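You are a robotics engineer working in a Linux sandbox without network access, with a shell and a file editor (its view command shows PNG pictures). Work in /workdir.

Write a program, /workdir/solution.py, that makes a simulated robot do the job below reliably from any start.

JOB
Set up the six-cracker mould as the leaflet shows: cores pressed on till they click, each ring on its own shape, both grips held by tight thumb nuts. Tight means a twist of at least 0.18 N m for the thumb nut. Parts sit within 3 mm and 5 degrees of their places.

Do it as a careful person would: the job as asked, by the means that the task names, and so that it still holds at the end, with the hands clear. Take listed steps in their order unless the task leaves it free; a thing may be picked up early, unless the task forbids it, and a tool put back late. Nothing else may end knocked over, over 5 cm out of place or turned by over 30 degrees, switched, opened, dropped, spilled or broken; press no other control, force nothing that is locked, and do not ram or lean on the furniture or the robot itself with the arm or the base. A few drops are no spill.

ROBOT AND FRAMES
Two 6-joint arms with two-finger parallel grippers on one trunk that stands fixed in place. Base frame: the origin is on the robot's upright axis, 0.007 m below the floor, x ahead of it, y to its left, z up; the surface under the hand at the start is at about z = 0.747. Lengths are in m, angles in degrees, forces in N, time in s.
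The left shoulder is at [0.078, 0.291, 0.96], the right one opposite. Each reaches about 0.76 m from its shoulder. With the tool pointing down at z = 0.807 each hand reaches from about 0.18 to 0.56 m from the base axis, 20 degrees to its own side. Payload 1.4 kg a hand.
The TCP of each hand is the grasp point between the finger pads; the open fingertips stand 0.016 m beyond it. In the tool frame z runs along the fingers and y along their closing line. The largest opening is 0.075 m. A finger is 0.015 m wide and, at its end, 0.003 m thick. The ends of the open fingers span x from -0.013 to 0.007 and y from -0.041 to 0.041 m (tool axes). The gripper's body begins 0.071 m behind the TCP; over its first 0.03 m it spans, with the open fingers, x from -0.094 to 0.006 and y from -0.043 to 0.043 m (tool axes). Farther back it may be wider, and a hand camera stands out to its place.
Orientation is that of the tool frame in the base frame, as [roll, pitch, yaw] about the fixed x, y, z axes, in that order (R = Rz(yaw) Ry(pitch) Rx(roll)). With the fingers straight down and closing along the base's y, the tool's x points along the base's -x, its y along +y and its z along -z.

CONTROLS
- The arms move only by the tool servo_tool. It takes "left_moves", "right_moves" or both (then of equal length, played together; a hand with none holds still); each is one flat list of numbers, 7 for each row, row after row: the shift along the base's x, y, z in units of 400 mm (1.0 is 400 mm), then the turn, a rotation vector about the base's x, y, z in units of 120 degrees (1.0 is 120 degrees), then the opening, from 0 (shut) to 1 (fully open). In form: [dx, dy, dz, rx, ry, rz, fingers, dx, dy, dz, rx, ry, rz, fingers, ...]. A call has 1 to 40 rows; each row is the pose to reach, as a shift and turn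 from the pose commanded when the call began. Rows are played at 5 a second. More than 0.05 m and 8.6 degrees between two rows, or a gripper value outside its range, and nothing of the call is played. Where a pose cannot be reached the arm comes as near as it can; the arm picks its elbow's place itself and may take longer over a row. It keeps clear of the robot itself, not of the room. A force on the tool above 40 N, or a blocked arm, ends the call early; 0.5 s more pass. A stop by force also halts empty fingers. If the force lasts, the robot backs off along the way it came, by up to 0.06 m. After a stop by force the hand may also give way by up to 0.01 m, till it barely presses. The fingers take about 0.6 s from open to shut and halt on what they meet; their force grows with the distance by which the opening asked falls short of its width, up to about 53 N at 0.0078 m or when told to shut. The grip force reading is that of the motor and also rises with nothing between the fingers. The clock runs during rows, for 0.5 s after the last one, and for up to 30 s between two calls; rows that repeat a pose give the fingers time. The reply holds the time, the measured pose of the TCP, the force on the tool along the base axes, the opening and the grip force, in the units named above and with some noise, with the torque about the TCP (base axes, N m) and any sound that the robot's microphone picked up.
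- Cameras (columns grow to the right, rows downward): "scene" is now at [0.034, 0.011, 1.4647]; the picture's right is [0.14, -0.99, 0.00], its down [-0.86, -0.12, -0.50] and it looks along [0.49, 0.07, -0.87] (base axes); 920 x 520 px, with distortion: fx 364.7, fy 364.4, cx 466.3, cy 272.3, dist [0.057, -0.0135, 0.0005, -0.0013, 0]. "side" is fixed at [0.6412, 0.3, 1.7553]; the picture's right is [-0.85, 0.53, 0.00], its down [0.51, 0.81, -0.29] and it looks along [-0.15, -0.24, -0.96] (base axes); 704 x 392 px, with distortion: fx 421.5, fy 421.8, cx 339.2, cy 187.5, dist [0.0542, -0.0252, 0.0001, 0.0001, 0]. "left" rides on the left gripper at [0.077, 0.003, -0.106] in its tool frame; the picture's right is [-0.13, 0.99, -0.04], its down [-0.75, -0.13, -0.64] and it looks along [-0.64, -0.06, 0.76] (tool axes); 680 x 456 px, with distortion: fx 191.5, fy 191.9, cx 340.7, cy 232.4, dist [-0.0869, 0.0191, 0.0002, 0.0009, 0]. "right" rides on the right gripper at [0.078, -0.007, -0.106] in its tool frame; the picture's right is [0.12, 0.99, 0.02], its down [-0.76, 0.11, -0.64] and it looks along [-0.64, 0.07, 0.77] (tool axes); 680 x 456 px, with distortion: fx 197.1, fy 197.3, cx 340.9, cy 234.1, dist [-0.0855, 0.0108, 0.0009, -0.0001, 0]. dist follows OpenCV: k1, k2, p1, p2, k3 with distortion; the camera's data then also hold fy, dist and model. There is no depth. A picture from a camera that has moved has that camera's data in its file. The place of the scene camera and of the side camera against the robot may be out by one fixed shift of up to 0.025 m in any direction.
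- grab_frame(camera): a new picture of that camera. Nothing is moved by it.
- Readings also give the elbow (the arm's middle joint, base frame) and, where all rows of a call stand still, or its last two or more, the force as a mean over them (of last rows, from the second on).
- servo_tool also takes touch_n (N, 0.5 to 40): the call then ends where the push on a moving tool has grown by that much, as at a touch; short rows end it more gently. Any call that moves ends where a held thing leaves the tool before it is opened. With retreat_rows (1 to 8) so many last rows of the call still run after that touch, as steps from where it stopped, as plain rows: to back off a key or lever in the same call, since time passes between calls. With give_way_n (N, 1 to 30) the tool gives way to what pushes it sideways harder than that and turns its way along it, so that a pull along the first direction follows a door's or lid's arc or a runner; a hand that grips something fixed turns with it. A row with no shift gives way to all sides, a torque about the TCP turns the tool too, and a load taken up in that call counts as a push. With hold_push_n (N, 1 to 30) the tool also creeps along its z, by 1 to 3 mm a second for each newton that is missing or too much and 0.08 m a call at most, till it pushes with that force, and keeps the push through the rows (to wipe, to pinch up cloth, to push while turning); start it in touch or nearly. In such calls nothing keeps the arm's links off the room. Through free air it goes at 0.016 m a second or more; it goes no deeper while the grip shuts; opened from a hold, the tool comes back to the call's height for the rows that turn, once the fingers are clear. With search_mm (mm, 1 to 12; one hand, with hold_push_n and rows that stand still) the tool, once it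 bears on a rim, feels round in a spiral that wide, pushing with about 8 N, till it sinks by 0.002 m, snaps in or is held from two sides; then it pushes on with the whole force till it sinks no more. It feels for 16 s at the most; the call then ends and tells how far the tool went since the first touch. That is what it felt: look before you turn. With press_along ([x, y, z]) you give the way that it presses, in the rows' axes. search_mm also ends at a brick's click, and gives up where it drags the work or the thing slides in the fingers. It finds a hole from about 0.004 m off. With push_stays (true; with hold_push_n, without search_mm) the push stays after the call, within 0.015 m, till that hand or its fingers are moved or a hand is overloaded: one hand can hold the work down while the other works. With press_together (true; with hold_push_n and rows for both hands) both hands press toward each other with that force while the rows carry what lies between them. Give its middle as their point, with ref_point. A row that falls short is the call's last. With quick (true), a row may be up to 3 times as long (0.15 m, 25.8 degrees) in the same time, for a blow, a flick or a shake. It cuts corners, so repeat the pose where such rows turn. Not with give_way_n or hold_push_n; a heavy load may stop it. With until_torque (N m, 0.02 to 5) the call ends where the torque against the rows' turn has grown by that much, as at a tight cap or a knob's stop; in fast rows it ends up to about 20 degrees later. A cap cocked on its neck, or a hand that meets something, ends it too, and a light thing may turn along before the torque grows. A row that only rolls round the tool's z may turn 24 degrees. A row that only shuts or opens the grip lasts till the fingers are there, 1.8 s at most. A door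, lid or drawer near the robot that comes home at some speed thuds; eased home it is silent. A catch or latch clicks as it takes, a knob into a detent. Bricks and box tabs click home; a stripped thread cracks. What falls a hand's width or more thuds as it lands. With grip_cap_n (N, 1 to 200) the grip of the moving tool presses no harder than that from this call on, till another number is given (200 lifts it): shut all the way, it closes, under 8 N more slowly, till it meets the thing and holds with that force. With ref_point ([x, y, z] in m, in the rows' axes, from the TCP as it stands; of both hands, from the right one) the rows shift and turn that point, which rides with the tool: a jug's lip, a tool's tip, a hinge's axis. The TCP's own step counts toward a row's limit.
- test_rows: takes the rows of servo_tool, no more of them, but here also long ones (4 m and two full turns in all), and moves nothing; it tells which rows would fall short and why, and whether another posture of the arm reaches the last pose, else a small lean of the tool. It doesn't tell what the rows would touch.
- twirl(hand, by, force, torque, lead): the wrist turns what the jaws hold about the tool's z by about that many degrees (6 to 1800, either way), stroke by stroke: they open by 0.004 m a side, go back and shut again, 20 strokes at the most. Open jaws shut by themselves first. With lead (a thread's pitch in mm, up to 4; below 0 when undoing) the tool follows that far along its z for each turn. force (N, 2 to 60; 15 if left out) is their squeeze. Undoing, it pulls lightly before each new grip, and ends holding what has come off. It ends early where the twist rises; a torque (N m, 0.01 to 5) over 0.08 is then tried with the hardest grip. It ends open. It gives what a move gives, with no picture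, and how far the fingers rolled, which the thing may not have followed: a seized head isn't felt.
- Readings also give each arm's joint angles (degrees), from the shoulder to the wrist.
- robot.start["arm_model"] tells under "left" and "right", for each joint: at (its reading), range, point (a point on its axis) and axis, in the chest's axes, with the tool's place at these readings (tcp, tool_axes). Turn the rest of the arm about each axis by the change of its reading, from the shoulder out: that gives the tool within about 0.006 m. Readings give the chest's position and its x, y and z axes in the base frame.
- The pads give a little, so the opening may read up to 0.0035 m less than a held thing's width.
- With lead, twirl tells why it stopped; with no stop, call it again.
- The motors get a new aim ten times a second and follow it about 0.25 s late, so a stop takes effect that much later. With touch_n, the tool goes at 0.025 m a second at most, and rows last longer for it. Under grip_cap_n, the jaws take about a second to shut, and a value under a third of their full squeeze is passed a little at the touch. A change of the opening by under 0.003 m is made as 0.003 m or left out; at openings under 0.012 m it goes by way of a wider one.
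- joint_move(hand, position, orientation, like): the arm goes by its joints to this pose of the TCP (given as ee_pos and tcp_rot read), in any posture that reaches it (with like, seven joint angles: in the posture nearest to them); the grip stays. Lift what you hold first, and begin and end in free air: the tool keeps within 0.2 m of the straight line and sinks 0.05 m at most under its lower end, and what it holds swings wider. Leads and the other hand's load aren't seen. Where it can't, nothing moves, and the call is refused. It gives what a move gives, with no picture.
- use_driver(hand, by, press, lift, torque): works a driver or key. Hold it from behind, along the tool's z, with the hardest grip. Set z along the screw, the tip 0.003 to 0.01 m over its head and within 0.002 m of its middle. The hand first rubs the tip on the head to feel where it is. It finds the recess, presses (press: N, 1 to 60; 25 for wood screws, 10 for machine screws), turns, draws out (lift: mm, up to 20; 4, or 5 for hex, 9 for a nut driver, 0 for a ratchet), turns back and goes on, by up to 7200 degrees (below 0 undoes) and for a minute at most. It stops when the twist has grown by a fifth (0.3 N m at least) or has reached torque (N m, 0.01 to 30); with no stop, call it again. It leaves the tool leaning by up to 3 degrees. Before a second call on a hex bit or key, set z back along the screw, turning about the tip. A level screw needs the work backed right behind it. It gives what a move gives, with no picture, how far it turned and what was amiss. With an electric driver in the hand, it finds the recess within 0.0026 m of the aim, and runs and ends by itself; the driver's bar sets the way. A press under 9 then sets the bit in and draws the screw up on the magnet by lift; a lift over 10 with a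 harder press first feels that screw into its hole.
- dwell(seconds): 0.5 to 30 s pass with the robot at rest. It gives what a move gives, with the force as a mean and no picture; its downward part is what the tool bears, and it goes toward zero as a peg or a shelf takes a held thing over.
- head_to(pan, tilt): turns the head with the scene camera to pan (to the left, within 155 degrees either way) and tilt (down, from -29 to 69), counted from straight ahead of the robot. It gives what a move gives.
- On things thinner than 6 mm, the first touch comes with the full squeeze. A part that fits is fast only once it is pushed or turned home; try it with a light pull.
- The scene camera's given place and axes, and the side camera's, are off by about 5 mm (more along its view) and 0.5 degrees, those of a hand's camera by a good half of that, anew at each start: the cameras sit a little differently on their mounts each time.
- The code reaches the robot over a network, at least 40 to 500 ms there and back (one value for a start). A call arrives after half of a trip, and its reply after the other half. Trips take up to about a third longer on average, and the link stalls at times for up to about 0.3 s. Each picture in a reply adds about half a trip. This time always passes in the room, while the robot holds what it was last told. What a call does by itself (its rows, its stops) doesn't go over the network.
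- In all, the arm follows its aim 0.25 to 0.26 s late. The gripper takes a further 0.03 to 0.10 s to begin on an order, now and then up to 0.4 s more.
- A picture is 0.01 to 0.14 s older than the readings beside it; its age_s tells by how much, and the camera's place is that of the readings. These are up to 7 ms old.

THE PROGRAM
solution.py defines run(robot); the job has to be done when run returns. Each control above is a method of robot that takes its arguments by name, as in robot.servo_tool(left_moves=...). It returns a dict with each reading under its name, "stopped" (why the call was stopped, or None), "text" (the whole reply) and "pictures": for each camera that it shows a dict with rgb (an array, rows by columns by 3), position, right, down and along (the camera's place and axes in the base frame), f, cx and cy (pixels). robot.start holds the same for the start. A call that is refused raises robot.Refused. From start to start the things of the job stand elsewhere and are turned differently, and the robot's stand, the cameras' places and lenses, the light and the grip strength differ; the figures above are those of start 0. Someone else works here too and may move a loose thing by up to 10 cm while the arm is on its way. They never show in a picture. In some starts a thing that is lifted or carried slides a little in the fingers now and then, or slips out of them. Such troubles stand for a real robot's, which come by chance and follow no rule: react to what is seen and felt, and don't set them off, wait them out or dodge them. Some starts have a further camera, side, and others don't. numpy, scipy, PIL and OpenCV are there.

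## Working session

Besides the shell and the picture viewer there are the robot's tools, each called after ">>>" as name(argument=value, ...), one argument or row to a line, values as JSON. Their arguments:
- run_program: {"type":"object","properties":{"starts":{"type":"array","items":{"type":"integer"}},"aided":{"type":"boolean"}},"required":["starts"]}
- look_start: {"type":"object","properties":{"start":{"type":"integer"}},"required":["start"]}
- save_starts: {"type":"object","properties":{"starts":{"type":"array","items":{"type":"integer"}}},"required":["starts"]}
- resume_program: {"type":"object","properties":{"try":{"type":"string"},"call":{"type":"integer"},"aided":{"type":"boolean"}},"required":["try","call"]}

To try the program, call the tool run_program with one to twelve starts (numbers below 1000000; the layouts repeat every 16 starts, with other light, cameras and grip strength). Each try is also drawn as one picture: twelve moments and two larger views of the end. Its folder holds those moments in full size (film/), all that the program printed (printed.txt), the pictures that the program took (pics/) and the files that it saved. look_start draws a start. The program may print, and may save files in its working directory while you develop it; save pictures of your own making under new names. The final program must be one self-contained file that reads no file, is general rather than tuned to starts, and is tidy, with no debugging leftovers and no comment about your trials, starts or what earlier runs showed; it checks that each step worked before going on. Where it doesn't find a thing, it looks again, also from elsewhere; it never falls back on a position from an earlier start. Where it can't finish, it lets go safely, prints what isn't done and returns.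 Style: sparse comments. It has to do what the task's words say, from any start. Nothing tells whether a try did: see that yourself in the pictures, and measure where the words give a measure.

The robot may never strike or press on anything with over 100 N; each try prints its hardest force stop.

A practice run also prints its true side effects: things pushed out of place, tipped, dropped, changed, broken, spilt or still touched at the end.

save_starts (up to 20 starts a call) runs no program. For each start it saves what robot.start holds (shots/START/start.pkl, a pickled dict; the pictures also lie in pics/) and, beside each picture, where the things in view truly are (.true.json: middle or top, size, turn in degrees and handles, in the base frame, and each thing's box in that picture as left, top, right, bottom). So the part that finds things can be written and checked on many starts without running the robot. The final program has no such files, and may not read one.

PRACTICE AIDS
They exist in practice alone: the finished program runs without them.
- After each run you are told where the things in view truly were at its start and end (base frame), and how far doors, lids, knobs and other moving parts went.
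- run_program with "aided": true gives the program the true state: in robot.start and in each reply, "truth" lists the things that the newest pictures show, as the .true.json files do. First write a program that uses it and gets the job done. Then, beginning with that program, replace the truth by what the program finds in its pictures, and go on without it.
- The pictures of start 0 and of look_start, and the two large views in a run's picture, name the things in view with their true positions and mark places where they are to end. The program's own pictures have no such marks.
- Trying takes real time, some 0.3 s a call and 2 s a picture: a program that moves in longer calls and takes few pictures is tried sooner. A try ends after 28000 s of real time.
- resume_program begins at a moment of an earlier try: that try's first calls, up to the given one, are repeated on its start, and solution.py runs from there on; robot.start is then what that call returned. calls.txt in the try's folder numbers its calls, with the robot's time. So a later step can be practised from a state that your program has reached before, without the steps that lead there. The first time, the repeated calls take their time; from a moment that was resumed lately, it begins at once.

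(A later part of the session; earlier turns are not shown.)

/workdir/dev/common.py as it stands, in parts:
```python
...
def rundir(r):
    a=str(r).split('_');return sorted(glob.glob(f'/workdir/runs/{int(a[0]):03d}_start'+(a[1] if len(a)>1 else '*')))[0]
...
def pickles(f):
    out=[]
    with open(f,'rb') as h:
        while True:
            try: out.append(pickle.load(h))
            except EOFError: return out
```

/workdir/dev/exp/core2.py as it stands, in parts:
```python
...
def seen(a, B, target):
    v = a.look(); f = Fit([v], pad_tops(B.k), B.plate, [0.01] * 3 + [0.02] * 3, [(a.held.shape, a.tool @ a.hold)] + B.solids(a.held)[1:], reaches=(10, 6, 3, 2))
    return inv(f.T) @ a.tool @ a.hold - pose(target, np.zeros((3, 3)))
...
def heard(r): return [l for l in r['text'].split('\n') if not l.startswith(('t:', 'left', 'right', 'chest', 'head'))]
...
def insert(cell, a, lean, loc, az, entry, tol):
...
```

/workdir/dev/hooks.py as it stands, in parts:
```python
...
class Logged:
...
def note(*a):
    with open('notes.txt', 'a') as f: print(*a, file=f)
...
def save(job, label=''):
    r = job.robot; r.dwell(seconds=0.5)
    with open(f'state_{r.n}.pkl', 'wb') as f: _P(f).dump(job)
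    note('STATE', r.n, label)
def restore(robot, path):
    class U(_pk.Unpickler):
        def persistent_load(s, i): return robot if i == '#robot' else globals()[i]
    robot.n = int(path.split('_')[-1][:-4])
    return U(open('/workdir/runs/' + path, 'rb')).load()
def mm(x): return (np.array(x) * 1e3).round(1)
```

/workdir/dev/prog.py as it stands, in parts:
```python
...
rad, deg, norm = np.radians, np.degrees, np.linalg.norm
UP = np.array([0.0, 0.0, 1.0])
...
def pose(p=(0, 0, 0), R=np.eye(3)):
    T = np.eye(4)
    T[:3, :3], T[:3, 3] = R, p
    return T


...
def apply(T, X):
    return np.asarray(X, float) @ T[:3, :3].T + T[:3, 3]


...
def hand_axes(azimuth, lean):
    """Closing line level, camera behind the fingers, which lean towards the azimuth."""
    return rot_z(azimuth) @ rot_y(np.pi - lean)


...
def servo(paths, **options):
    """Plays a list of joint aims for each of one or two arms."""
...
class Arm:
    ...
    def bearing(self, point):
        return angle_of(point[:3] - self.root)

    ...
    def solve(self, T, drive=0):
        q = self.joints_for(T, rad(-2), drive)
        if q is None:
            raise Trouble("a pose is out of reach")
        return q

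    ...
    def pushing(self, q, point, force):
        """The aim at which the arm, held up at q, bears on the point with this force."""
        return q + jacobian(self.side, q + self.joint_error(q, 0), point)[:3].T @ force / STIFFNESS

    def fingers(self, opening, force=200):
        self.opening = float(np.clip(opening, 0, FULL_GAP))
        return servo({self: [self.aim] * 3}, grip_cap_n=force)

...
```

```bash
cd /workdir && cat dev/hooks.py dev/build.py dev/exp/base.txt dev/exp/core2.py dev/common.py dev/tile.py dev/viz.py dev/data.py; ls runs/015_start0 runs/012_start0; tail -5 runs/015_start0/calls.txt
```

```text
# ======== dev only
import pickle as _pk, os as _os, time as _time, traceback as _tb
np.set_printoptions(precision=4, suppress=True, linewidth=170)
class Logged:
    def __init__(s, r, pics=False):
        s._pics = pics; s._r = r; s.start = r.start; s.Refused = r.Refused; s.n = 0; s.truth = r.start.get('truth'); s.last = r.start
        s._f = open('log.pkl', 'wb'); _pk.dump((0, 'start', {}, {a: b for a, b in r.start.items() if a != 'pictures'}), s._f)
    def __getattr__(s, name):
        def call(**k):
            s.n += 1
            try: r = getattr(s._r, name)(**k)
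            except s.Refused as e:
                _pk.dump((s.n, name, k, {'refused': str(e)}), s._f); s._f.flush(); raise
            if r.get('truth'): s.truth = r['truth']
            if s._pics and name == 'grab_frame':
                p = dict(r['pictures'][k['camera']]); p['rgb'] = cv2.imencode('.png', np.asarray(p['rgb'], np.uint8))[1]; p['cam'] = k['camera']
                _os.makedirs('kept', exist_ok=True); _pk.dump(p, open(f'kept/{s.n}.pkl', 'wb'))
            if 'left_ee_pos' in r: s.last = r
            _pk.dump((s.n, name, k, {a: b for a, b in r.items() if a != 'pictures'}), s._f); s._f.flush()
            return r
        return call
def note(*a):
    with open('notes.txt', 'a') as f: print(*a, file=f)
def keep(name, x):
    with open(name + '.pkl', 'ab') as f: _pk.dump(x, f)
class _P(_pk.Pickler):
    def persistent_id(s, o):
        if isinstance(o, Logged): return '#robot'
        if isinstance(o, type) and globals().get(o.__name__) is o and o.__module__ == Logged.__module__: return o.__name__
    def reducer_override(s, o):
        if type(o).__module__ == Logged.__module__ and globals().get(type(o).__name__) is type(o):
            import copyreg; return copyreg._reconstructor, (type(o), object, None), o.__dict__
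        return NotImplemented
def save(job, label=''):
    r = job.robot; r.dwell(seconds=0.5)
    with open(f'state_{r.n}.pkl', 'wb') as f: _P(f).dump(job)
    note('STATE', r.n, label)
def restore(robot, path):
    class U(_pk.Unpickler):
        def persistent_load(s, i): return robot if i == '#robot' else globals()[i]
    robot.n = int(path.split('_')[-1][:-4])
    return U(open('/workdir/runs/' + path, 'rb')).load()
def mm(x): return (np.array(x) * 1e3).round(1)
import glob,sys,os
src=''.join(open(f).read() for f in sorted(glob.glob('/workdir/dev/src/*.py')))
open('/workdir/dev/prog.py','w').write(src)
if len(sys.argv)>1:
    if sys.argv[1]=='final': open('/workdir/solution.py','w').write(src)
    else: open('/workdir/solution.py','w').write(src+'\n\n'+open('/workdir/dev/hooks.py').read()+'\n\n'+open(f'/workdir/dev/exp/{sys.argv[1]}.py').read())
PINCH = np.array([0.001, 0, 0.008])
def grasp_pose(point, az, lean):
    R = hand_axes(az, lean); return pose(point - R @ PINCH, R)
def over(a, T, h): a.swing(a.solve(shifted(T, h * UP)))
def pick(cell, a, part, az, lean, dz, opening, force=200):
    B = cell.bench; a.opening = opening
    over(a, grasp_pose(part.middle, az, lean), 0.06)
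    v = a.look(); f = B.match(v, part, v.project(part.middle), 0.012); part.T = f.T
    period = {'grip': np.pi, 'green': np.pi / 2, 'pink': np.pi / 3}.get(part.kind)
    if period: az += wrap(yaw_of(part.T) - az, period)
    T = grasp_pose(part.middle + dz * UP, az, lean)
    a.land(T, learn=True, height=0.035); note('land err', mm(difference(a.tool, T)[:3]))
    v = a.look(); f = B.match(v, part, v.project(part.middle), 0.005); note('second look', mm(f.T[:3, 3] - part.middle), f.merit, f.T[2, 2])
    if f.T[2, 2] > .9 and not period: part.T = f.T
    a.hold = inv(a.tool) @ part.T; a.hold[1, 3] = 0
    r = a.fingers(0, force); note('gap', mm(a.gap), r[a.name + '_gripper_force'])
    a.glide(shifted(T, 0.07 * UP)); a.held = part
def say(a, r, target, label):
    P = a.tool @ a.hold
    note(label, a.robot.n, mm(P[:3, 3] - target), 'tilt %.1f' % deg(tilt_of(P)), r[a.name + '_contact_force'], mm(a.gap), r['stopped'], {k: v for k, v in r.items() if 'sound' in k})
def seen(a, B, target):
    v = a.look(); f = Fit([v], pad_tops(B.k), B.plate, [0.01] * 3 + [0.02] * 3, [(a.held.shape, a.tool @ a.hold)] + B.solids(a.held)[1:], reaches=(10, 6, 3, 2))
    return inv(f.T) @ a.tool @ a.hold - pose(target, np.zeros((3, 3)))
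def in_hand(a, lean, views):
    G = pose(R=hand_axes(0, lean)); vs = []
    import copy
    for v in views:
        w = copy.copy(v); w.T = G @ a.camera_mount; vs.append(w)
    f = Fit(vs, a.held.shape, G @ a.hold, [0.004, 0.0003, 0.001, 0.005, 0.03, 0.01], reaches=(6, 4, 3, 2))
    note('in hand', mm(difference(f.T, G @ a.hold)), round(f.merit, 2)); a.hold = inv(G) @ f.T
def heard(r): return [l for l in r['text'].split('\n') if not l.startswith(('t:', 'left', 'right', 'chest', 'head'))]
def push(a, B, loc, F, label):
    goal = a.pushing(a.rest, apply(B.plate, loc), -F * UP)
    r = servo({a: list(np.linspace(a.aim, goal, 4)[1:])}); P = seen(a, B, loc)
    note(label, a.robot.n, F, mm(P[:3, 3]), 'tilt %.1f yaw %.1f' % (deg(tilt_of(P)), deg(yaw_of(P))), r['stopped'], heard(r)); return P[2, 3]
def insert(cell, a, lean, loc, az, entry, tol):
    B = cell.bench; seat = apply(B.plate, loc)
    def pose_for(p):
        R = hand_axes(az, lean); return pose(apply(B.plate, p) - R @ a.hold[:3, 3], R)
    v0 = a.look(); a.glide(shifted(a.tool, 0.02 * UP)); over(a, pose_for(loc), entry + 0.03)
    a.land(pose_for(loc + (entry + 0.008) * UP), learn=True); v = a.look(); in_hand(a, lean, [v0, v])
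    f = Fit([v], pad_tops(B.k), B.plate, [0.002] * 3 + [0.003] * 2 + [0.01], [(a.held.shape, a.tool @ a.hold)] + B.solids(a.held)[1:]); note('plate', mm(difference(f.T, B.plate)), f.count); B.plate = f.T
    for d in [(0, 0), (0, 0), (2, 0), (-2, 0), (0, 2), (0, -2)]:
        a.land(pose_for(loc + [d[0] / 1e3, d[1] / 1e3, entry - 0.005])); a.rest = a.solve(pose_for(loc))
        if push(a, B, loc, 4, a.held.kind) < tol: return
def release(cell, a, opening):
    servo({a: list(np.linspace(a.aim, a.rest, 6)[1:])}); a.held.T = a.tool @ a.hold
    a.fingers(opening); a.glide(shifted(a.tool, 0.05 * UP)); a.look(); note('released', a.robot.n)
PINCH = np.array([0.001, 0, 0.008])
def grasp_pose(point, az, lean):
    R = hand_axes(az, lean); return pose(point - R @ PINCH, R)
def over(a, T, h): a.swing(a.solve(shifted(T, h * UP)))
def pick(cell, a, part, az, lean, dz, opening, force=200):
    B = cell.bench; a.opening = opening
    over(a, grasp_pose(part.middle, az, lean), 0.06)
    v = a.look(); f = B.match(v, part, v.project(part.middle), 0.012); part.T = f.T
    period = {'grip': np.pi, 'green': np.pi / 2, 'pink': np.pi / 3}.get(part.kind)
    if period: az += wrap(yaw_of(part.T) - az, period)
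    T = grasp_pose(part.middle + dz * UP, az, lean)
    a.land(T, learn=True, height=0.035); note('land err', mm(difference(a.tool, T)[:3]))
    v = a.look(); f = B.match(v, part, v.project(part.middle), 0.005); note('second look', mm(f.T[:3, 3] - part.middle), f.merit, f.T[2, 2])
    if f.T[2, 2] > .9 and not period: part.T = f.T
    a.hold = inv(a.tool) @ part.T; a.hold[1, 3] = 0
    r = a.fingers(0, force); note('gap', mm(a.gap), r[a.name + '_gripper_force'])
    a.glide(shifted(T, 0.07 * UP)); a.held = part
def say(a, r, target, label):
    P = a.tool @ a.hold
    note(label, a.robot.n, mm(P[:3, 3] - target), 'tilt %.1f' % deg(tilt_of(P)), r[a.name + '_contact_force'], mm(a.gap), r['stopped'], {k: v for k, v in r.items() if 'sound' in k})
def seen(a, B, target):
    v = a.look(); f = Fit([v], pad_tops(B.k), B.plate, [0.01] * 3 + [0.02] * 3, [(a.held.shape, a.tool @ a.hold)] + B.solids(a.held)[1:], reaches=(10, 6, 3, 2))
    return inv(f.T) @ a.tool @ a.hold - pose(target, np.zeros((3, 3)))
def in_hand(a, lean, views):
    G = pose(R=hand_axes(0, lean)); vs = []
    import copy
    for v in views:
        w = copy.copy(v); w.T = G @ a.camera_mount; vs.append(w)
    f = Fit(vs, a.held.shape, G @ a.hold, [0.004, 0.0003, 0.001, 0.005, 0.03, 0.01], reaches=(6, 4, 3, 2))
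    note('in hand', mm(difference(f.T, G @ a.hold)), round(f.merit, 2)); a.hold = inv(G) @ f.T
def heard(r): return [l for l in r['text'].split('\n') if not l.startswith(('t:', 'left', 'right', 'chest', 'head'))]
def push(a, B, loc, F, label):
    goal = a.pushing(a.rest, apply(B.plate, loc), -F * UP)
    r = servo({a: list(np.linspace(a.aim, goal, 4)[1:])}); P = seen(a, B, loc)
    note(label, a.robot.n, F, mm(P[:3, 3]), 'tilt %.1f yaw %.1f' % (deg(tilt_of(P)), deg(yaw_of(P))), r['stopped'], heard(r)); return P[2, 3]
def insert(cell, a, lean, loc, az, entry, tol):
    B = cell.bench; seat = apply(B.plate, loc)
    def pose_for(p):
        R = hand_axes(az, lean); return pose(apply(B.plate, p) - R @ a.hold[:3, 3], R)
    v0 = a.look(); a.glide(shifted(a.tool, 0.02 * UP)); over(a, pose_for(loc), entry + 0.03)
    a.land(pose_for(loc + (entry + 0.008) * UP), learn=True); v = a.look(); in_hand(a, lean, [v0, v])
    f = Fit([v], pad_tops(B.k), B.plate, [0.002] * 3 + [0.003] * 2 + [0.01], [(a.held.shape, a.tool @ a.hold)] + B.solids(a.held)[1:]); note('plate', mm(difference(f.T, B.plate)), f.count); B.plate = f.T
    for d in [(0, 0), (0, 0), (2, 0), (-2, 0), (0, 2), (0, -2)]:
        a.land(pose_for(loc + [d[0] / 1e3, d[1] / 1e3, entry - 0.005])); a.rest = a.solve(pose_for(loc))
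        if push(a, B, loc, 4, a.held.kind) < tol: return
def release(cell, a, opening):
    servo({a: list(np.linspace(a.aim, a.rest, 6)[1:])}); a.held.T = a.tool @ a.hold
    a.fingers(opening); a.glide(shifted(a.tool, 0.05 * UP)); a.look(); note('released', a.robot.n)
def run(robot):
    robot = Logged(robot); cell = restore(robot, '012_start0/state_58.pkl')
    B = cell.bench; k = B.k; a = cell.arms[0]; lean = rad(12)
    def near(kind, *p): return min([x for x in B.parts if x.kind == kind], key=lambda x: norm(x.middle[:2] - p))
    part = near('core', .332, .107); pick(cell, a, part, a.bearing(part.middle), lean, 0.002, 0.04)
    loc = k * np.array([-0.04, 0.078, 0.013]); insert(cell, a, lean, loc, a.bearing(apply(B.plate, loc)), 0.01, 0.006)
    for F in (17, 18, 19, 20): push(a, B, loc, F, 'press')
    release(cell, a, 0.04); cell.park(a); a = cell.arms[1]; yaw = yaw_of(B.plate); lean = rad(23)
    part = near('pink', .354, -.178); b = a.bearing(part.middle); pick(cell, a, part, b + wrap(yaw_of(part.T) - b, np.pi / 3), lean, 0.004, 0.075)
    loc = k * np.array([-0.04, 0, 0.004]); insert(cell, a, lean, loc, yaw + np.pi / 3, 0.006, 0.002); release(cell, a, 0.062)
    part = near('grip', .37, -.025); b = a.bearing(part.middle); pick(cell, a, part, b + wrap(yaw_of(part.T) - b, np.pi), lean, 0.002, 0.06)
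    loc = k * np.array([0, -0.146, 0.004]); insert(cell, a, lean, loc, yaw, 0.029, 0.02); push(a, B, loc, 8, 'grip'); release(cell, a, 0.05)
    lean = rad(15); part = near('nut', .277, -.143); pick(cell, a, part, a.bearing(part.middle), lean, 0.004, 0.05)
    loc = k * np.array([0, -0.146, 0.0215]); insert(cell, a, lean, loc, a.bearing(apply(B.plate, loc)) + rad(80), 0.009, 0.02); save(cell, 'nut on stud')
import pickle,json,glob,numpy as np,cv2
np.set_printoptions(precision=4,suppress=True,linewidth=160)
def load(s): return pickle.load(open(f'/workdir/shots/{s}/start.pkl','rb'))
def truth(s):
    th={}
    for f in glob.glob(f'/workdir/shots/{s}/pics/*.true.json'):
        for t in json.load(open(f))['things']: th[(t['name'],tuple(t['centre']))]=t
    return [th[k] for k in sorted(th)]
def proj(p,X):
    R=np.array([p['right'],p['down'],p['along']]);c=(X-np.array(p['position']))@R.T
    x=c[...,0]/c[...,2];y=c[...,1]/c[...,2];k1,k2,p1,p2,k3=p['dist'];r=x*x+y*y;g=1+k1*r+k2*r*r+k3*r**3
    return np.stack([p['f']*(x*g+2*p1*x*y+p2*(r+2*x*x))+p['cx'],p['fy']*(y*g+p1*(r+2*y*y)+2*p2*x*y)+p['cy']],-1)
def ortho(p,z,x0,x1,y0,y1,res):
    xs=np.arange(x1,x0,-res);ys=np.arange(y1,y0,-res)
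    X,Y=np.meshgrid(xs,ys,indexing='ij')
    uv=proj(p,np.stack([X,Y,np.full_like(X,z)],-1)).astype(np.float32)
    return cv2.remap(p['rgb'],uv[...,0],uv[...,1],cv2.INTER_CUBIC)
import os
def rundir(r):
    a=str(r).split('_');return sorted(glob.glob(f'/workdir/runs/{int(a[0]):03d}_start'+(a[1] if len(a)>1 else '*')))[0]
def picmap(r):
    run=rundir(r);fs=[f for f in sorted(glob.glob(run+'/pics/*.png'),key=lambda f:int(os.path.basename(f).split('_')[0])) if not os.path.basename(f).startswith('000')]
    ns=[int(l.split()[0]) for l in open(run+'/calls.txt') if 'grab_frame' in l]
    return dict(zip(ns[len(ns)-len(fs):],fs))
def getpic(r,n):
    f=rundir(r)+f'/kept/{n}.pkl'
    if os.path.exists(f):
        p=pickle.load(open(f,'rb'));p['rgb']=cv2.imdecode(p['rgb'],1);return p
    f=picmap(r)[int(n)];p=json.load(open(f[:-4]+'.json'));p['rgb']=cv2.imread(f)[...,::-1].copy()
    for k in('position','right','down','along','dist'): p[k]=np.array(p[k],float)
    p['cam']=f[:-4].split('_')[-1]
    return p
def pickles(f):
    out=[]
    with open(f,'rb') as h:
        while True:
            try: out.append(pickle.load(h))
            except EOFError: return out
import sys; sys.path.insert(0,"/workdir/dev")
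from common import *
# tile.py run cols [x0 y0 x1 y1 k] -- ids
a=sys.argv[1:];i=a.index('--');run=rundir(a[0]);cols=int(a[1]);o=a[2:i];ims=[]
for n in a[i+1:]:
    f=picmap(a[0])[int(n)] if n.isdigit() else sorted(glob.glob(f'{run}/{n}*'))[0]
    im=cv2.imread(f)
    if o: im=cv2.resize(im[int(o[1]):int(o[3]),int(o[0]):int(o[2])],None,fx=float(o[4]),fy=float(o[4]),interpolation=cv2.INTER_CUBIC)
    cv2.putText(im,n,(4,18),0,0.6,(0,255,0),2);ims.append(im)
H=max(i.shape[0] for i in ims);W=max(i.shape[1] for i in ims)
ims=[np.pad(i,((0,H-i.shape[0]),(0,W-i.shape[1]),(0,0))) for i in ims]
while len(ims)%cols: ims.append(np.zeros((H,W,3),np.uint8))
cv2.imwrite('/workdir/dev/t.png',np.vstack([np.hstack(ims[j:j+cols]) for j in range(0,len(ims),cols)]))
from common import *
import prog as P
def campose(p):
    u,_,v=np.linalg.svd(np.array([p['right'],p['down'],p['along']]).T);return P.pose(p['position'],u@v)
def draw(view,items,box=None,k=2,label=''):
    im=view.rgb[...,::-1].astype(np.uint8).copy()
    b=cv2.Canny((view.blind*255).astype(np.uint8),50,100)>0;im[b]=(255,128,0)
    if box is None: box=(0,0,im.shape[1],im.shape[0])
    x0,y0,x1,y1=map(int,box);im=np.pad(im,((600,600),(600,600),(0,0)))[y0+600:y1+600,x0+600:x1+600]
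    im=cv2.resize(im,None,fx=k,fy=k,interpolation=cv2.INTER_CUBIC)
    for shape,T,*c in items:
        X,o,_=P.outline(view,shape,T,gap=1.5)
        for u in (view.project(P.apply(T,X))-[x0,y0]+.5)*k-.5:
            if abs(u).max()<5000: cv2.circle(im,tuple((u*16).astype(int)),10,c[0] if c else (255,255,0),-1,cv2.LINE_AA,4)
    cv2.putText(im,str(label),(4,16),0,0.5,(0,255,0),2)
    return im
def around(view,p,w,h=None):
    c=np.clip(view.project(np.array(p,float)),-200,1000);h=h or w;return(int(c[0])-w,int(c[1])-h,int(c[0])+w,int(c[1])+h)
def sheet(ims,cols,f='/workdir/dev/t.png'):
    H=max(i.shape[0] for i in ims);W=max(i.shape[1] for i in ims)
    ims=[np.pad(i,((0,H-i.shape[0]),(0,W-i.shape[1]),(0,0))) for i in ims]
    while len(ims)%cols: ims.append(np.zeros((H,W,3),np.uint8))
    cv2.imwrite(f,np.vstack([np.hstack(ims[j:j+cols]) for j in range(0,len(ims),cols)]))
CC={'white':(255,255,255),'board':(90,130,160),'table':(160,90,40),'green':(0,200,0),'pink':(200,80,255),'yellow':(0,255,255),'brown':(0,0,170)}
def classes(view):
    return np.clip(sum(view.likeness(c)[...,None]*np.array(v) for c,v in CC.items()),0,255).astype(np.uint8)
def plane(view,T,k,o,u,v,ur,vr,res=0.1,grid=5):
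    """o,ur,vr in nominal mm in frame T"""
    us=np.arange(ur[0],ur[1],res);vs=np.arange(vr[1],vr[0],-res)
    X=(np.array(o)+us[None,:,None]*np.array(u)+vs[:,None,None]*np.array(v))*k/1000
    uv=view.project(P.apply(T,X)).astype(np.float32)
    im=cv2.remap(view.rgb[...,::-1].copy(),uv[...,0],uv[...,1],cv2.INTER_CUBIC);im=np.clip(im*200/np.percentile(im,95),0,255).astype(np.uint8)
    for a in range(int(np.ceil(ur[0]/grid))*grid,int(ur[1]),grid):
        for b in range(int(np.ceil(vr[0]/grid))*grid,int(vr[1]),grid):
            c=(int(round((a-ur[0])/res)),int(round((vr[1]-b)/res)));cv2.circle(im,c,2 if a%(2*grid)==0 and b%(2*grid)==0 else 1,(0,0,255),-1)
            if a%(2*grid)==0: cv2.putText(im,str(a),(c[0]-8,10),0,.35,(255,255,0))
            if b%(2*grid)==0: cv2.putText(im,str(b),(0,c[1]+4),0,.35,(255,255,0))
    return im
from viz import *
RUNS=[f'11_{s}' for s in(0,1,2,4,21,6,7,8,10,12,13,15)]
class Fake:
    def __init__(s,run): s.start=pickles(rundir(run)+'/log.pkl')[0][3]
def dataset(run):
    M=pickles(rundir(run)+'/meta.pkl');r=Fake(run);arms={n:P.Arm(r,n) for n in('left','right')}
    D={'arms':arms,'scene':getpic(run,M[0][1]),'truth':M[0][2],'cal':[],'thing':[],'plate':[]}
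    for m in M[1:]:
        a=arms[m[2]];shot=(getpic(run,m[1]),m[3],np.clip((m[4]-m[3])/np.radians(.1),-1,1),m[5])
        if m[0]=='cal':
            a.mount=m[6];D['cal'].append((a,shot,m[4]))
        else: D[m[0]].append((a,shot,m[6],m[7]))
    D['k']=np.mean([t['size'][0] for t in D['truth'] if 'grip' in t['name']])/.13
    return D
def calibrated(run):
    D=dataset(run);D['T'],D['kk'],e=pickle.load(open('/workdir/dev/c6.pkl','rb'))[run]
    for n,a in D['arms'].items(): a.errors=e[n]
    return D
def coloured(run):
    D=calibrated(run)
    for a in D['arms'].values():
        vs=[a.view(*s) for b,s,_ in D['cal'] if b is a]
        if vs: P.learn_colours(vs,D['T'],D['kk'])
    return D
def surveyed(run):
    D=calibrated(run);k=D['kk'];v=P.View(D['scene'],P.camera_pose(D['scene']),P.Palette())
    f=P.find_plate(v,.775,k,.15);f=P.Fit([v],P.pad_tops(k),P.pose(f.T[:3,3],P.rot_z(P.yaw_of(f.T))),[.03]*3+[1e-4,1e-4,.1],reaches=(2,2))
    v.T=D['T']@P.inv(f.T)@v.T;B=P.Bench(D['T'],k);B.learn_colours([v]);B.find_board(v);B.survey(v);B.learn_colours([v]);B.find_board(v);B.survey(v)
    D['B'],D['v']=B,v
    return D
KIND={'mould core':'core','thumb nut':'nut','wooden grip':'grip','round ring':'yellow','square ring':'green','six-sided ring':'pink'}
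def gauge(B,truth):
    A=[];C=[]
    for t in truth:
        c=[p for p in B.parts if p.kind==KIND[t['name']]]
        if c:
            p=min(c,key=lambda p:np.linalg.norm(p.middle-t['centre']))
            if np.linalg.norm(p.middle-t['centre'])<.025: A.append(t['centre']);C.append(p.middle)
    A=np.array(A);C=np.array(C);a=(A-A.mean(0))@[1,1j,0];c=(C-C.mean(0))@[1,1j,0];R=P.rot_z(np.angle((c*a.conj()).sum()))
    return P.pose(C.mean(0)-R@A.mean(0),R)
runs/012_start0:
calls.txt
film
film.png
log.pkl
notes.txt
pics
printed.txt
solution.py
state_58.pkl
state_69.pkl

runs/015_start0:
calls.txt
film
film.png
log.pkl
notes.txt
pics
printed.txt
solution.py
state_141.pkl
137 175.7 s grab_frame
138 177.8 s servo_tool
139 179.0 s servo_tool
140 179.2 s grab_frame
141 180.3 s dwell
```

View /workdir/start0/pics/000_scene.png

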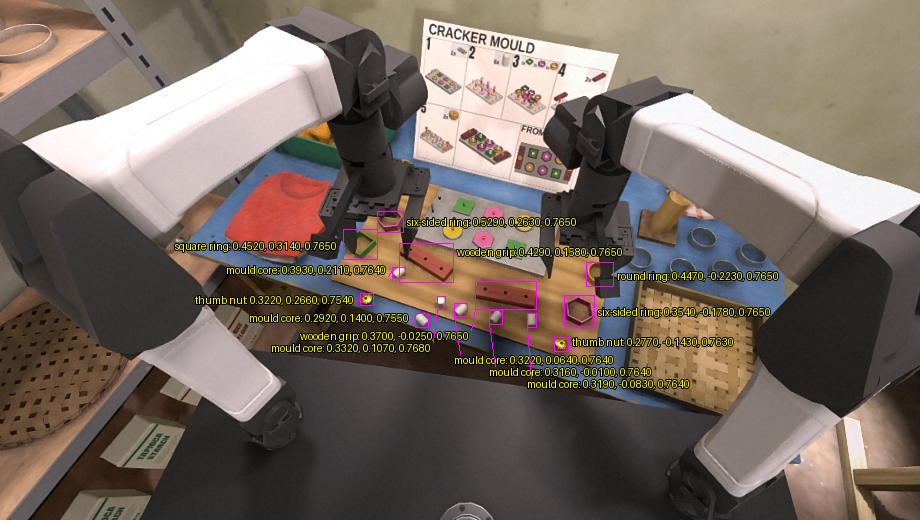

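```bash
cd /workdir && cat dev/exp/base.txt > dev/exp/nut1.py && cat >> dev/exp/nut1.py <<'EOF'
def run(robot):
    robot = Logged(robot); cell = restore(robot, '015_start0/state_141.pkl')
    B = cell.bench; k = B.k; a = cell.arms[1]; lean = rad(15)
    loc = k * np.array([0, -0.146, 0.0215]); b = a.bearing(apply(B.plate, loc)); h = [0.009]
    def pose_for(az):
        R = hand_axes(b + rad(az), lean); return pose(apply(B.plate, loc + h[0] * UP) - R @ a.hold[:3, 3], R)
    def turn(a0, a1, F, step=7):
        azs = np.linspace(a0, a1, int(np.ceil(abs(a1 - a0) / step)) + 1)
        qs = np.array([a.solve(pose_for(z)) for z in azs]); way = np.clip(np.gradient(qs, axis=0) / rad(0.1), -1, 1)
        path = [a.pushing(q, apply(B.plate, loc), -F * UP) + w * a.lag for q, w in zip(qs, way)]
        return servo({a: path})
    def report(r, label):
        P = seen(a, B, loc)
        note(label, robot.n, mm(P[:3, 3]), 'lag', deg(a.aim - a.q).round(2), 'tq', r['right_torque'], 'F', r['right_contact_force'], mm(a.gap), r['stopped'], heard(r)); return P[2, 3]
    for s in range(8):
        for a0, a1 in ((80, 40), (40, 0), (0, -40), (-40, -80)):
            r = turn(a0, a1, 3); z = report(r, f's{s} {a1}')
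            if r['stopped']: return
        h[0] = max(z - 0.001, 0)
        servo({a: list(np.linspace(a.aim, a.solve(pose_for(-80)), 3))})
        a.fingers(0.036); r = turn(-80, 80, 0); report(r, 'back'); r = a.fingers(0, 15); report(r, 'shut')
    save(cell, 'after 8')
EOF
python3 dev/build.py nut1
```

```text
(no output)
```

>>> resume_program(
  try="runs/015_start0",
  call=141,
  aided=true,
)

```text
start 0: the program ran to its end; ended at 348 s after 113 calls; force stops 0; side effects: gm plate is still touched; picture: runs/016_start0/film.png
truly, at the start (base frame, m): round ring middle [0.702, 0.274, 0.761], turned -53.0 degrees; six-sided ring middle [0.529, 0.263, 0.765], turned -44.0 degrees; square ring middle [0.452, 0.314, 0.765], turned -28.0 degrees; round ring middle [0.447, -0.223, 0.765], turned -37.0 degrees; six-sided ring middle [0.354, -0.178, 0.765], turned 37.0 degrees; square ring middle [0.57, -0.22, 0.765], turned -106.0 degrees; wooden grip middle [0.429, 0.158, 0.765], turned 63.0 degrees; wooden grip middle [0.37, -0.025, 0.765], turned 86.0 degrees; mould core middle [0.393, 0.211, 0.764], turned 46.0 degrees; mould core middle [0.292, 0.14, 0.755], turned -129.0 degrees; mould core middle [0.332, 0.107, 0.768], turned 144.0 degrees; mould core middle [0.322, 0.064, 0.764], turned 60.0 degrees; mould core middle [0.316, -0.01, 0.764], turned 74.0 degrees; mould core middle [0.319, -0.083, 0.764], turned -97.0 degrees; thumb nut middle [0.322, 0.266, 0.754], turned -180.0 degrees; thumb nut middle [0.277, -0.143, 0.763], turned 152.0 degrees
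truly, at the end (base frame, m): round ring middle [0.702, 0.274, 0.761], turned -53.0 degrees; six-sided ring middle [0.529, 0.263, 0.765], turned -44.0 degrees; square ring middle [0.452, 0.314, 0.765], turned -28.0 degrees; round ring middle [0.447, -0.223, 0.765], turned -37.0 degrees; six-sided ring middle [0.497, 0.036, 0.781], turned 78.0 degrees; square ring middle [0.57, -0.22, 0.765], turned -106.0 degrees; wooden grip middle [0.428, 0.158, 0.765], turned 63.0 degrees; wooden grip middle [0.505, -0.109, 0.781], turned -12.0 degrees; mould core middle [0.394, 0.212, 0.764], turned 53.0 degrees; mould core middle [0.292, 0.14, 0.755], turned -129.0 degrees; mould core middle [0.513, 0.11, 0.79], turned 157.0 degrees; mould core middle [0.323, 0.065, 0.764], turned 51.0 degrees; mould core middle [0.317, -0.008, 0.764], turned 61.0 degrees; mould core middle [0.319, -0.085, 0.764], turned -82.0 degrees; thumb nut middle [0.322, 0.266, 0.754], turned -180.0 degrees; thumb nut middle [0.468, -0.111, 0.803], turned -7.0 degrees
```

```bash
cd /workdir && cat runs/016_start0/notes.txt; tail -12 runs/015_start0/notes.txt
```

```text
s0 40 143 [-1.1 -0.2 10. ] lag [ 0.03  0.22  1.03 -0.17  0.41  0.27] tq [0.02, 0.05, 0.1] F [5.7, 2.2, 2.3] 23.8 None []
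s0 0 145 [-2.1 -0.5 10.5] lag [ 0.17  0.68  0.79 -0.06  0.52  0.45] tq [0.0, 0.07, 0.03] F [3.9, 0.9, 3.7] 23.8 None []
s0 -40 147 [-0.9  0.6 10.3] lag [0.17 1.54 0.33 0.97 0.38 0.38] tq [0.0, -0.03, 0.07] F [2.4, 2.3, 3.3] 23.8 None []
s0 -80 149 [ 0.5  0.6 10.5] lag [0.11 1.24 0.78 0.36 0.08 0.36] tq [0.02, -0.03, 0.07] F [-8.2, -4.7, 2.6] 23.8 None []
back 153 [-0.9 -1.2 11.3] lag [-0.02  0.68 -0.27  0.2  -0.69 -0.28] tq [-0.05, 0.03, -0.04] F [-5.0, -1.9, 0.4] 35.7 None []
shut 155 [-2.3  0.3  8.9] lag [-0.02  0.12  0.38 -0.45 -0.19 -0.  ] tq [0.0, 0.04, -0.01] F [-1.7, -0.4, 0.0] 0.0 None []
s1 40 157 [-2.9 -2.3  5.5] lag [-0.04 -0.35  0.87 -0.27  0.28  0.42] tq [0.05, 0.0, 0.12] F [0.9, -0.4, 2.3] 0.0 None []
s1 0 159 [-5.8 -3.   4.7] lag [ 0.1   0.03  0.7  -0.54  0.48  0.27] tq [0.05, 0.03, 0.09] F [1.0, 0.8, 1.1] 0.0 None []
s1 -40 161 [-7.5 -1.9  4.5] lag [ 0.16  0.86  0.24 -0.04  0.67  0.29] tq [0.08, -0.02, 0.07] F [-8.2, -3.5, 1.7] 0.0 None []
s1 -80 163 [-7.9 -1.7  1.7] lag [ 0.05  0.63 -0.11 -0.07  0.58  0.34] tq [0.05, -0.04, 0.07] F [-9.8, -5.7, 0.8] 0.0 None []
back 167 [ 0.4 -2.3  1.9] lag [ 0.19  0.37  0.03  0.03 -0.68 -0.15] tq [-0.09, -0.05, -0.07] F [-9.1, -3.3, -0.4] 36.0 None []
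shut 169 [ 0.5 -0.3  1.6] lag [ 0.12  0.16  0.58 -0.24 -0.16  0.  ] tq [0.05, -0.01, -0.02] F [1.2, 2.0, 1.3] 5.1 None []
s2 40 171 [-0.3 -0.6  1.6] lag [ 0.13  0.1   1.05 -0.05  0.44  0.26] tq [-0.02, 0.06, 0.05] F [6.9, 1.6, 3.3] 5.1 None []
s2 0 173 [-0.7 -0.6  0.5] lag [ 0.09  0.35  1.03 -0.02  0.49  0.66] tq [0.06, -0.06, 0.07] F [-2.4, -1.9, 1.1] 5.1 None []
s2 -40 175 [-1.6 -0.1  0.4] lag [0.22 1.06 0.76 0.41 0.49 0.41] tq [0.05, -0.02, 0.1] F [-7.5, -3.6, 0.1] 5.1 None []
s2 -80 177 [-1.9  1.4  0.2] lag [ 0.02  1.48 -0.11  0.99  0.35  0.37] tq [0.05, -0.03, 0.03] F [-2.1, -1.7, 2.2] 5.1 None []
back 181 [-1.5  1.1  2. ] lag [-0.03  0.62 -0.05  0.04 -0.17  0.1 ] tq [0.01, -0.01, -0.02] F [1.1, 0.4, -0.7] 36.0 None []
shut 183 [-0.5  2.   1.8] lag [-0.    0.39  0.35 -0.06 -0.19 -0.04] tq [-0.04, -0.07, -0.02] F [-4.5, -1.3, -0.8] 5.1 None []
s3 40 185 [0.8 1.6 1.7] lag [-0.05 -0.01  1.46 -0.19  0.43  0.59] tq [-0.02, 0.05, 0.07] F [4.3, 1.5, 2.1] 5.1 None []
s3 0 187 [1.6 1.  1.1] lag [0.15 0.59 0.82 0.67 0.31 0.69] tq [0.03, 0.05, 0.08] F [-4.0, -2.4, 1.8] 5.1 None []
s3 -40 189 [ 0.8 -0.3  1.2] lag [ 0.06  1.45  0.32  1.14 -0.14  0.5 ] tq [0.04, -0.03, 0.03] F [-5.7, -3.0, 2.4] 5.1 None []
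s3 -80 191 [-0.5 -0.   0.8] lag [ 0.13  1.06  1.06 -0.2   0.13  0.19] tq [0.04, -0.04, 0.05] F [-6.7, -3.2, 2.4] 5.1 None []
back 195 [-1.   0.2  1.5] lag [-0.03  0.55 -0.05  0.11 -0.28 -0.38] tq [-0.01, -0.03, -0.07] F [-8.9, -2.4, 0.0] 36.0 None []
shut 197 [-0.1  1.1  1.8] lag [-0.04  0.29  0.63 -0.41 -0.32 -0.08] tq [-0.01, -0.09, -0.01] F [-3.1, -0.7, 0.7] 5.1 None []
s4 40 199 [0.4 0.7 1.6] lag [0.07 0.25 0.93 0.2  0.5  0.45] tq [0.03, 0.07, 0.06] F [7.9, 2.8, 2.9] 5.1 None []
s4 0 201 [0.4 0.1 0.7] lag [0.07 0.5  0.96 0.28 0.3  0.65] tq [0.06, -0.03, 0.1] F [1.9, 0.7, 1.1] 5.1 None []
s4 -40 203 [-0.8 -0.2  0.7] lag [0.11 1.24 0.63 0.56 0.18 0.38] tq [0.03, -0.04, 0.08] F [-6.1, -2.9, 1.8] 5.1 None []
s4 -80 205 [-1.3  0.8  0.3] lag [ 0.03  1.08  0.94 -0.02  0.27  0.35] tq [0.04, 0.07, -0.01] F [2.1, 1.0, 0.9] 5.1 None []
back 209 [-1.1  0.1  0.9] lag [-0.04  0.22  0.38 -0.23 -0.37 -0.45] tq [-0.07, -0.09, -0.05] F [-7.0, -2.7, -0.6] 36.0 None []
shut 211 [-0.5  2.   1. ] lag [-0.03  0.14  0.63 -0.19 -0.07  0.01] tq [-0.02, 0.07, 0.0] F [2.0, 1.3, 1.7] 5.1 None []
s5 40 213 [0.7 1.8 1. ] lag [-0.13 -0.02  1.23  0.11  0.5   0.45] tq [0.06, 0.11, 0.09] F [0.1, -0.3, 1.6] 5.1 None []
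s5 0 215 [1.6 1.  0.2] lag [0.01 0.28 1.38 0.13 0.21 0.76] tq [0.03, 0.05, 0.11] F [5.9, 2.1, 2.3] 5.4 None []
s5 -40 217 [ 0.9 -0.3  0.3] lag [ 0.15  1.2   0.65  0.96 -0.04  0.38] tq [0.02, 0.0, 0.06] F [-1.4, -1.9, 3.4] 5.1 None []
s5 -80 219 [-0.5 -0.   0. ] lag [0.12 1.46 0.16 0.7  0.16 0.22] tq [0.03, 0.0, 0.08] F [-4.2, -1.9, 2.1] 5.1 None []
back 223 [-1.6 -0.2  1.5] lag [-0.12  0.59 -0.06 -0.11 -0.27 -0.21] tq [0.01, -0.05, -0.06] F [-1.2, -0.2, -0.3] 36.0 None []
shut 225 [-0.1  1.1  1.2] lag [-0.04  0.3   0.43 -0.17 -0.28 -0.04] tq [-0.04, -0.06, -0.05] F [-5.3, -1.3, -0.5] 5.1 None []
s6 40 227 [0.1 0.6 1. ] lag [ 0.1  -0.15  1.56 -0.34  0.62  0.45] tq [0.03, -0.02, 0.09] F [5.7, 1.9, 2.1] 5.1 None []
s6 0 229 [0.4 0.1 0.3] lag [0.04 0.47 1.   0.25 0.21 0.34] tq [-0.03, 0.08, 0.08] F [6.1, 2.5, 2.6] 5.1 None []
s6 -40 231 [-0.9 -0.1  0.2] lag [0.14 1.43 0.17 1.08 0.37 0.6 ] tq [0.06, -0.08, 0.05] F [-6.0, -3.3, 2.6] 5.1 None []
s6 -80 233 [-1.4  0.9 -0.2] lag [0.09 1.26 0.45 0.4  0.36 0.38] tq [0.06, 0.03, 0.02] F [-6.7, -3.5, 1.8] 5.1 None []
back 237 [-1.4 -0.2  1.3] lag [ 0.01  0.35  0.24 -0.18 -0.43 -0.57] tq [-0.04, -0.04, -0.05] F [-6.8, -2.0, -1.1] 36.0 None []
shut 239 [-0.4  1.6  0.8] lag [-0.02  0.32  0.35  0.04 -0.24 -0.15] tq [-0.07, 0.0, -0.05] F [0.9, 1.3, 0.7] 5.1 None []
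s7 40 241 [0.7 1.5 0.6] lag [-0.03 -0.04  1.28  0.12  0.42  0.45] tq [-0.02, 0.11, 0.07] F [5.0, 2.1, 2.2] 5.1 None []
s7 0 243 [ 1.2  0.7 -0.1] lag [0.04 0.51 0.78 0.71 0.19 0.53] tq [0.01, 0.03, 0.1] F [3.0, 0.7, 0.4] 5.1 None []
s7 -40 245 [ 0.  -0.2 -0.2] lag [ 0.09  1.13  0.64  0.7  -0.04  0.18] tq [0.08, -0.04, 0.09] F [-7.5, -4.0, 2.2] 5.1 None []
s7 -80 247 [-1.   0.5 -0.4] lag [0.11 1.33 0.34 0.53 0.22 0.4 ] tq [0.08, -0.02, 0.02] F [-0.8, -1.2, 2.5] 5.1 None []
back 251 [-1.4 -0.2  1.8] lag [-0.02  0.57 -0.04 -0.09 -0.32 -0.25] tq [0.03, -0.03, -0.07] F [-6.7, -2.6, 0.7] 36.0 None []
shut 253 [0.  1.  1.4] lag [ 0.01  0.38  0.33 -0.17 -0.33  0.04] tq [-0.02, -0.07, -0.05] F [-4.3, -0.5, -1.1] 5.1 None []
STATE 254 after 8
plate [ 0.5 -1.7 -1.5 -2.8  1.4  2.1] 183
grip 117 4 [ 1.   1.7 28.5] tilt 1.5 yaw 0.2 None []
grip 120 4 [-0.1 -1.  -1.1] tilt 0.5 yaw -0.3 None []
grip 122 8 [-0.1 -1.  -1.3] tilt 0.6 yaw -0.3 None []
released 126
land err [ 0.4 -0.3  0. ]
second look [-1.  -0.4 -0. ] 0.6543050810348157 0.9999999861830803
gap 23.8 53.3
in hand [ 0.8  0.1 -0.5 -0.  20.   0.1] 0.79
plate [-2.6  1.3  2.   1.6 -0.1 -0.5] 111
nut 140 4 [ 0.8  0.1 10.2] tilt 1.8 yaw 93.1 None []
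STATE 141 nut on stud
```

```bash
cd /workdir && python3 dev/tile.py 16 3 220 120 480 340 2 -- 143 145 147 149 153 155
```

```text
(no output)
```

View /workdir/dev/t.png

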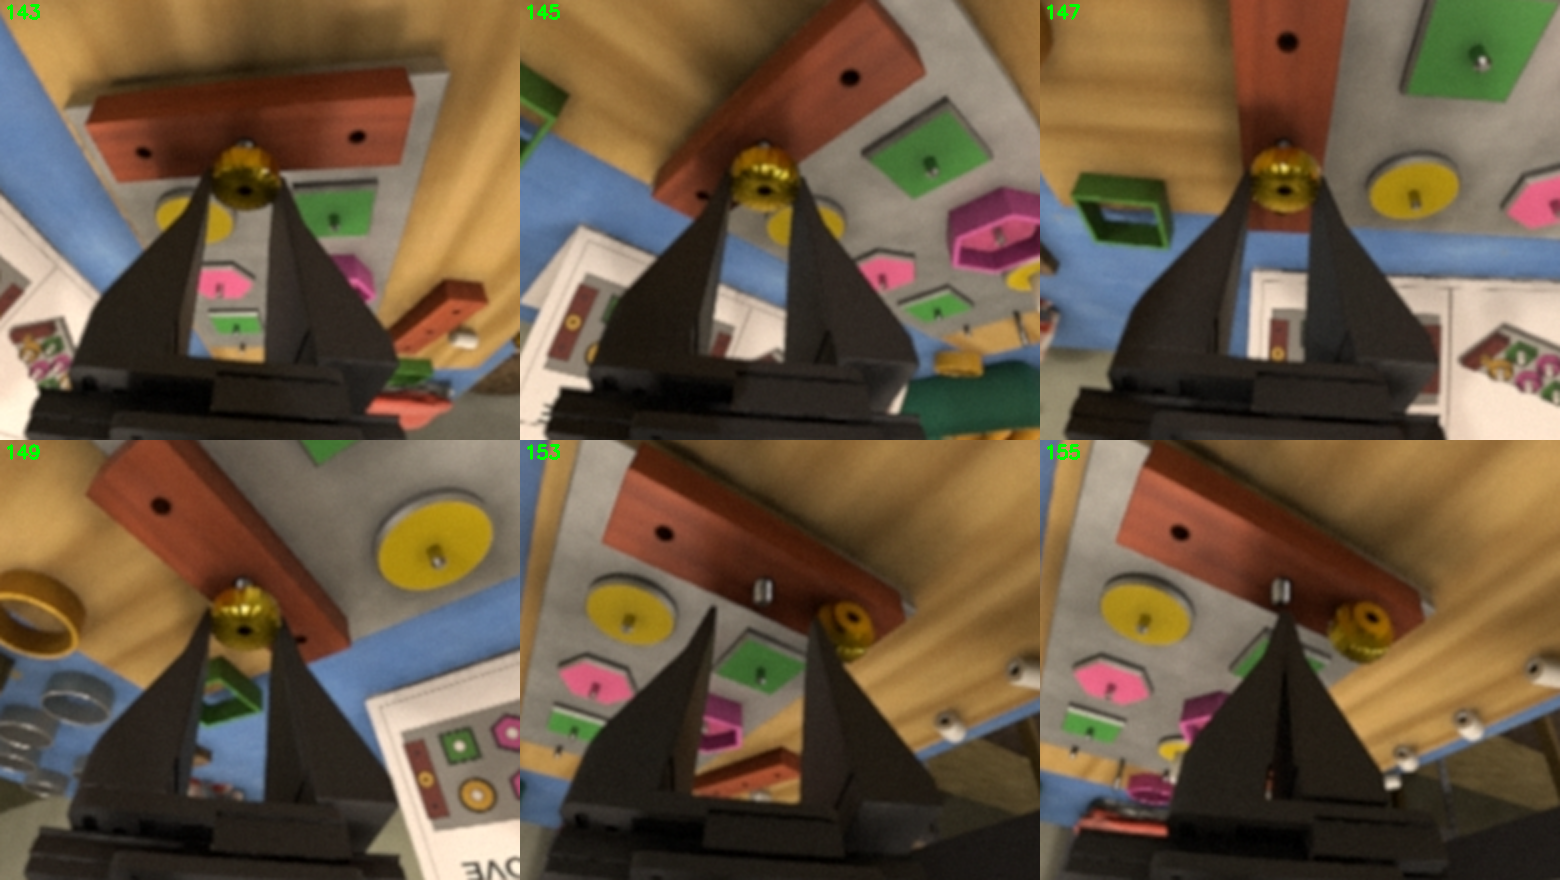

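```bash
cd /workdir && cat > dev/tr.py <<'EOF'
from common import *
import sys
L=pickles(rundir(sys.argv[1])+'/log.pkl'); names=sys.argv[2].split(','); lo,hi=(int(sys.argv[3]),int(sys.argv[4])) if len(sys.argv)>3 else (0,1e9)
for n,name,k,r in L:
    if lo<=n<=hi and r.get('truth') and name in('grab_frame','start'):
        print(n,[(t['name'][-4:],t['centre'],{a:b for a,b in t.items() if a not in('name','centre','box','size')}) for t in r['truth'] if any(x in t['name'] for x in names)])
EOF
python3 dev/tr.py 16 nut,grip 0 155; python3 - <<'EOF'
import sys; sys.path.insert(0,'/workdir/dev')
from common import *
L=pickles(rundir('16')+'/log.pkl')
print(L[1][3]['text']); print(L[1][3].keys()); print(L[2][3]['truth'][:2])
EOF
```

```text
0 [('grip', [0.429, 0.158, 0.765], {'yaw': 63.0, 'tilt': 0, 'foot_top_z': [0.756, 0.775]}), ('grip', [0.506, -0.109, 0.781], {'yaw': -12.0, 'tilt': 0, 'foot_top_z': [0.771, 0.79]}), (' nut', [0.322, 0.266, 0.754], {'yaw': -180.0, 'tilt': 0, 'foot_top_z': [0.747, 0.761]}), (' nut', [0.507, -0.11, 0.808], {'yaw': -142.0, 'tilt': 0, 'foot_top_z': [0.801, 0.815]})]
143 [('grip', [0.429, 0.158, 0.765], {'yaw': 63.0, 'tilt': 0, 'foot_top_z': [0.756, 0.775]}), ('grip', [0.506, -0.109, 0.781], {'yaw': -12.0, 'tilt': 0, 'foot_top_z': [0.771, 0.79]}), (' nut', [0.322, 0.266, 0.754], {'yaw': -180.0, 'tilt': 0, 'foot_top_z': [0.747, 0.761]}), (' nut', [0.505, -0.11, 0.808], {'yaw': 179.0, 'tilt': 0, 'foot_top_z': [0.801, 0.815]})]
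145 [('grip', [0.429, 0.158, 0.765], {'yaw': 63.0, 'tilt': 0, 'foot_top_z': [0.756, 0.775]}), ('grip', [0.506, -0.109, 0.781], {'yaw': -12.0, 'tilt': 0, 'foot_top_z': [0.771, 0.79]}), (' nut', [0.322, 0.266, 0.754], {'yaw': -180.0, 'tilt': 0, 'foot_top_z': [0.747, 0.761]}), (' nut', [0.503, -0.109, 0.808], {'yaw': 139.0, 'tilt': 0, 'foot_top_z': [0.801, 0.815]})]
147 [('grip', [0.429, 0.158, 0.765], {'yaw': 63.0, 'tilt': 0, 'foot_top_z': [0.756, 0.775]}), ('grip', [0.506, -0.109, 0.781], {'yaw': -12.0, 'tilt': 0, 'foot_top_z': [0.771, 0.79]}), (' nut', [0.322, 0.266, 0.754], {'yaw': -180.0, 'tilt': 0, 'foot_top_z': [0.747, 0.761]}), (' nut', [0.505, -0.107, 0.808], {'yaw': 99.0, 'tilt': 1, 'foot_top_z': [0.801, 0.815]})]
149 [('grip', [0.429, 0.158, 0.765], {'yaw': 63.0, 'tilt': 0, 'foot_top_z': [0.756, 0.775]}), ('grip', [0.506, -0.109, 0.781], {'yaw': -12.0, 'tilt': 0, 'foot_top_z': [0.771, 0.79]}), (' nut', [0.322, 0.266, 0.754], {'yaw': -180.0, 'tilt': 0, 'foot_top_z': [0.747, 0.761]}), (' nut', [0.507, -0.107, 0.808], {'yaw': 58.0, 'tilt': 1, 'foot_top_z': [0.801, 0.815]})]
153 [('grip', [0.429, 0.158, 0.765], {'yaw': 63.0, 'tilt': 0, 'foot_top_z': [0.756, 0.775]}), ('grip', [0.506, -0.109, 0.781], {'yaw': -12.0, 'tilt': 0, 'foot_top_z': [0.771, 0.79]}), (' nut', [0.322, 0.266, 0.754], {'yaw': -180.0, 'tilt': 0, 'foot_top_z': [0.747, 0.761]}), (' nut', [0.471, -0.109, 0.802], {'yaw': 2.0, 'tilt': 90, 'foot_top_z': [0.785, 0.82]})]
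155 [('grip', [0.429, 0.158, 0.765], {'yaw': 63.0, 'tilt': 0, 'foot_top_z': [0.756, 0.775]}), ('grip', [0.506, -0.109, 0.781], {'yaw': -12.0, 'tilt': 0, 'foot_top_z': [0.771, 0.79]}), (' nut', [0.322, 0.266, 0.754], {'yaw': -180.0, 'tilt': 0, 'foot_top_z': [0.747, 0.761]}), (' nut', [0.471, -0.109, 0.802], {'yaw': 2.0, 'tilt': 90, 'foot_top_z': [0.785, 0.82]})]
t: 182.5
left_ee_pos: [0.3557, 0.3087, 1.1245]
left_tcp_rot: [179.7, 40.4, -178.5]
left_contact_force: [2.7, 0.8, 1.3]
left_torque: [0.01, -0.04, 0.01]
left_finger_gap: 0.0401
left_gripper_force: 0.2
left_joint angles: [-1.5, -14.9, 0.0, 90.0, 64.4, 90.4, 0.0]
left_elbow: [0.0119, 0.2991, 1.215]
right_ee_pos: [0.5057, -0.105, 0.8253]
right_tcp_rot: [178.8, 19.1, -116.8]
right_contact_force: [5.7, 2.2, 2.3]
right_torque: [0.02, 0.05, 0.1]
right_finger_gap: 0.0238
right_gripper_force: 53.1
right_joint angles: [22.3, 48.5, 0.0, 70.5, 47.1, 76.7, -39.4]
right_elbow: [0.261, -0.217, 1.1351]
right joints allow a turn about the tool's z of: [160.0, -80.0]
chest position: [-0.0, 0.0, 0.9599]
chest axes: [[1.0, 0.0, 0.0], [0.0, 1.0, 0.0], [0.0, 0.0, 1.0]]
head pan, tilt: [3.1, 54.9]
dict_keys(['stopped', 'text', 't', 'left_ee_pos', 'left_tcp_rot', 'left_contact_force', 'left_torque', 'left_finger_gap', 'left_gripper_force', 'left_joint angles', 'left_elbow', 'right_ee_pos', 'right_tcp_rot', 'right_contact_force', 'right_torque', 'right_finger_gap', 'right_gripper_force', 'right_joint angles', 'right_elbow', "right joints allow a turn about the tool's z of", 'chest position', 'chest axes', 'head pan, tilt', 'truth'])
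[{'name': 'round ring', 'centre': [0.702, 0.274, 0.761], 'size': [0.054, 0.054, 0.019], 'yaw': -53.0, 'tilt': 11, 'foot_top_z': [0.744, 0.778]}, {'name': 'six-sided ring', 'centre': [0.529, 0.263, 0.765], 'size': [0.052, 0.06, 0.019], 'yaw': -44.0, 'tilt': 0, 'foot_top_z': [0.756, 0.775]}]
```

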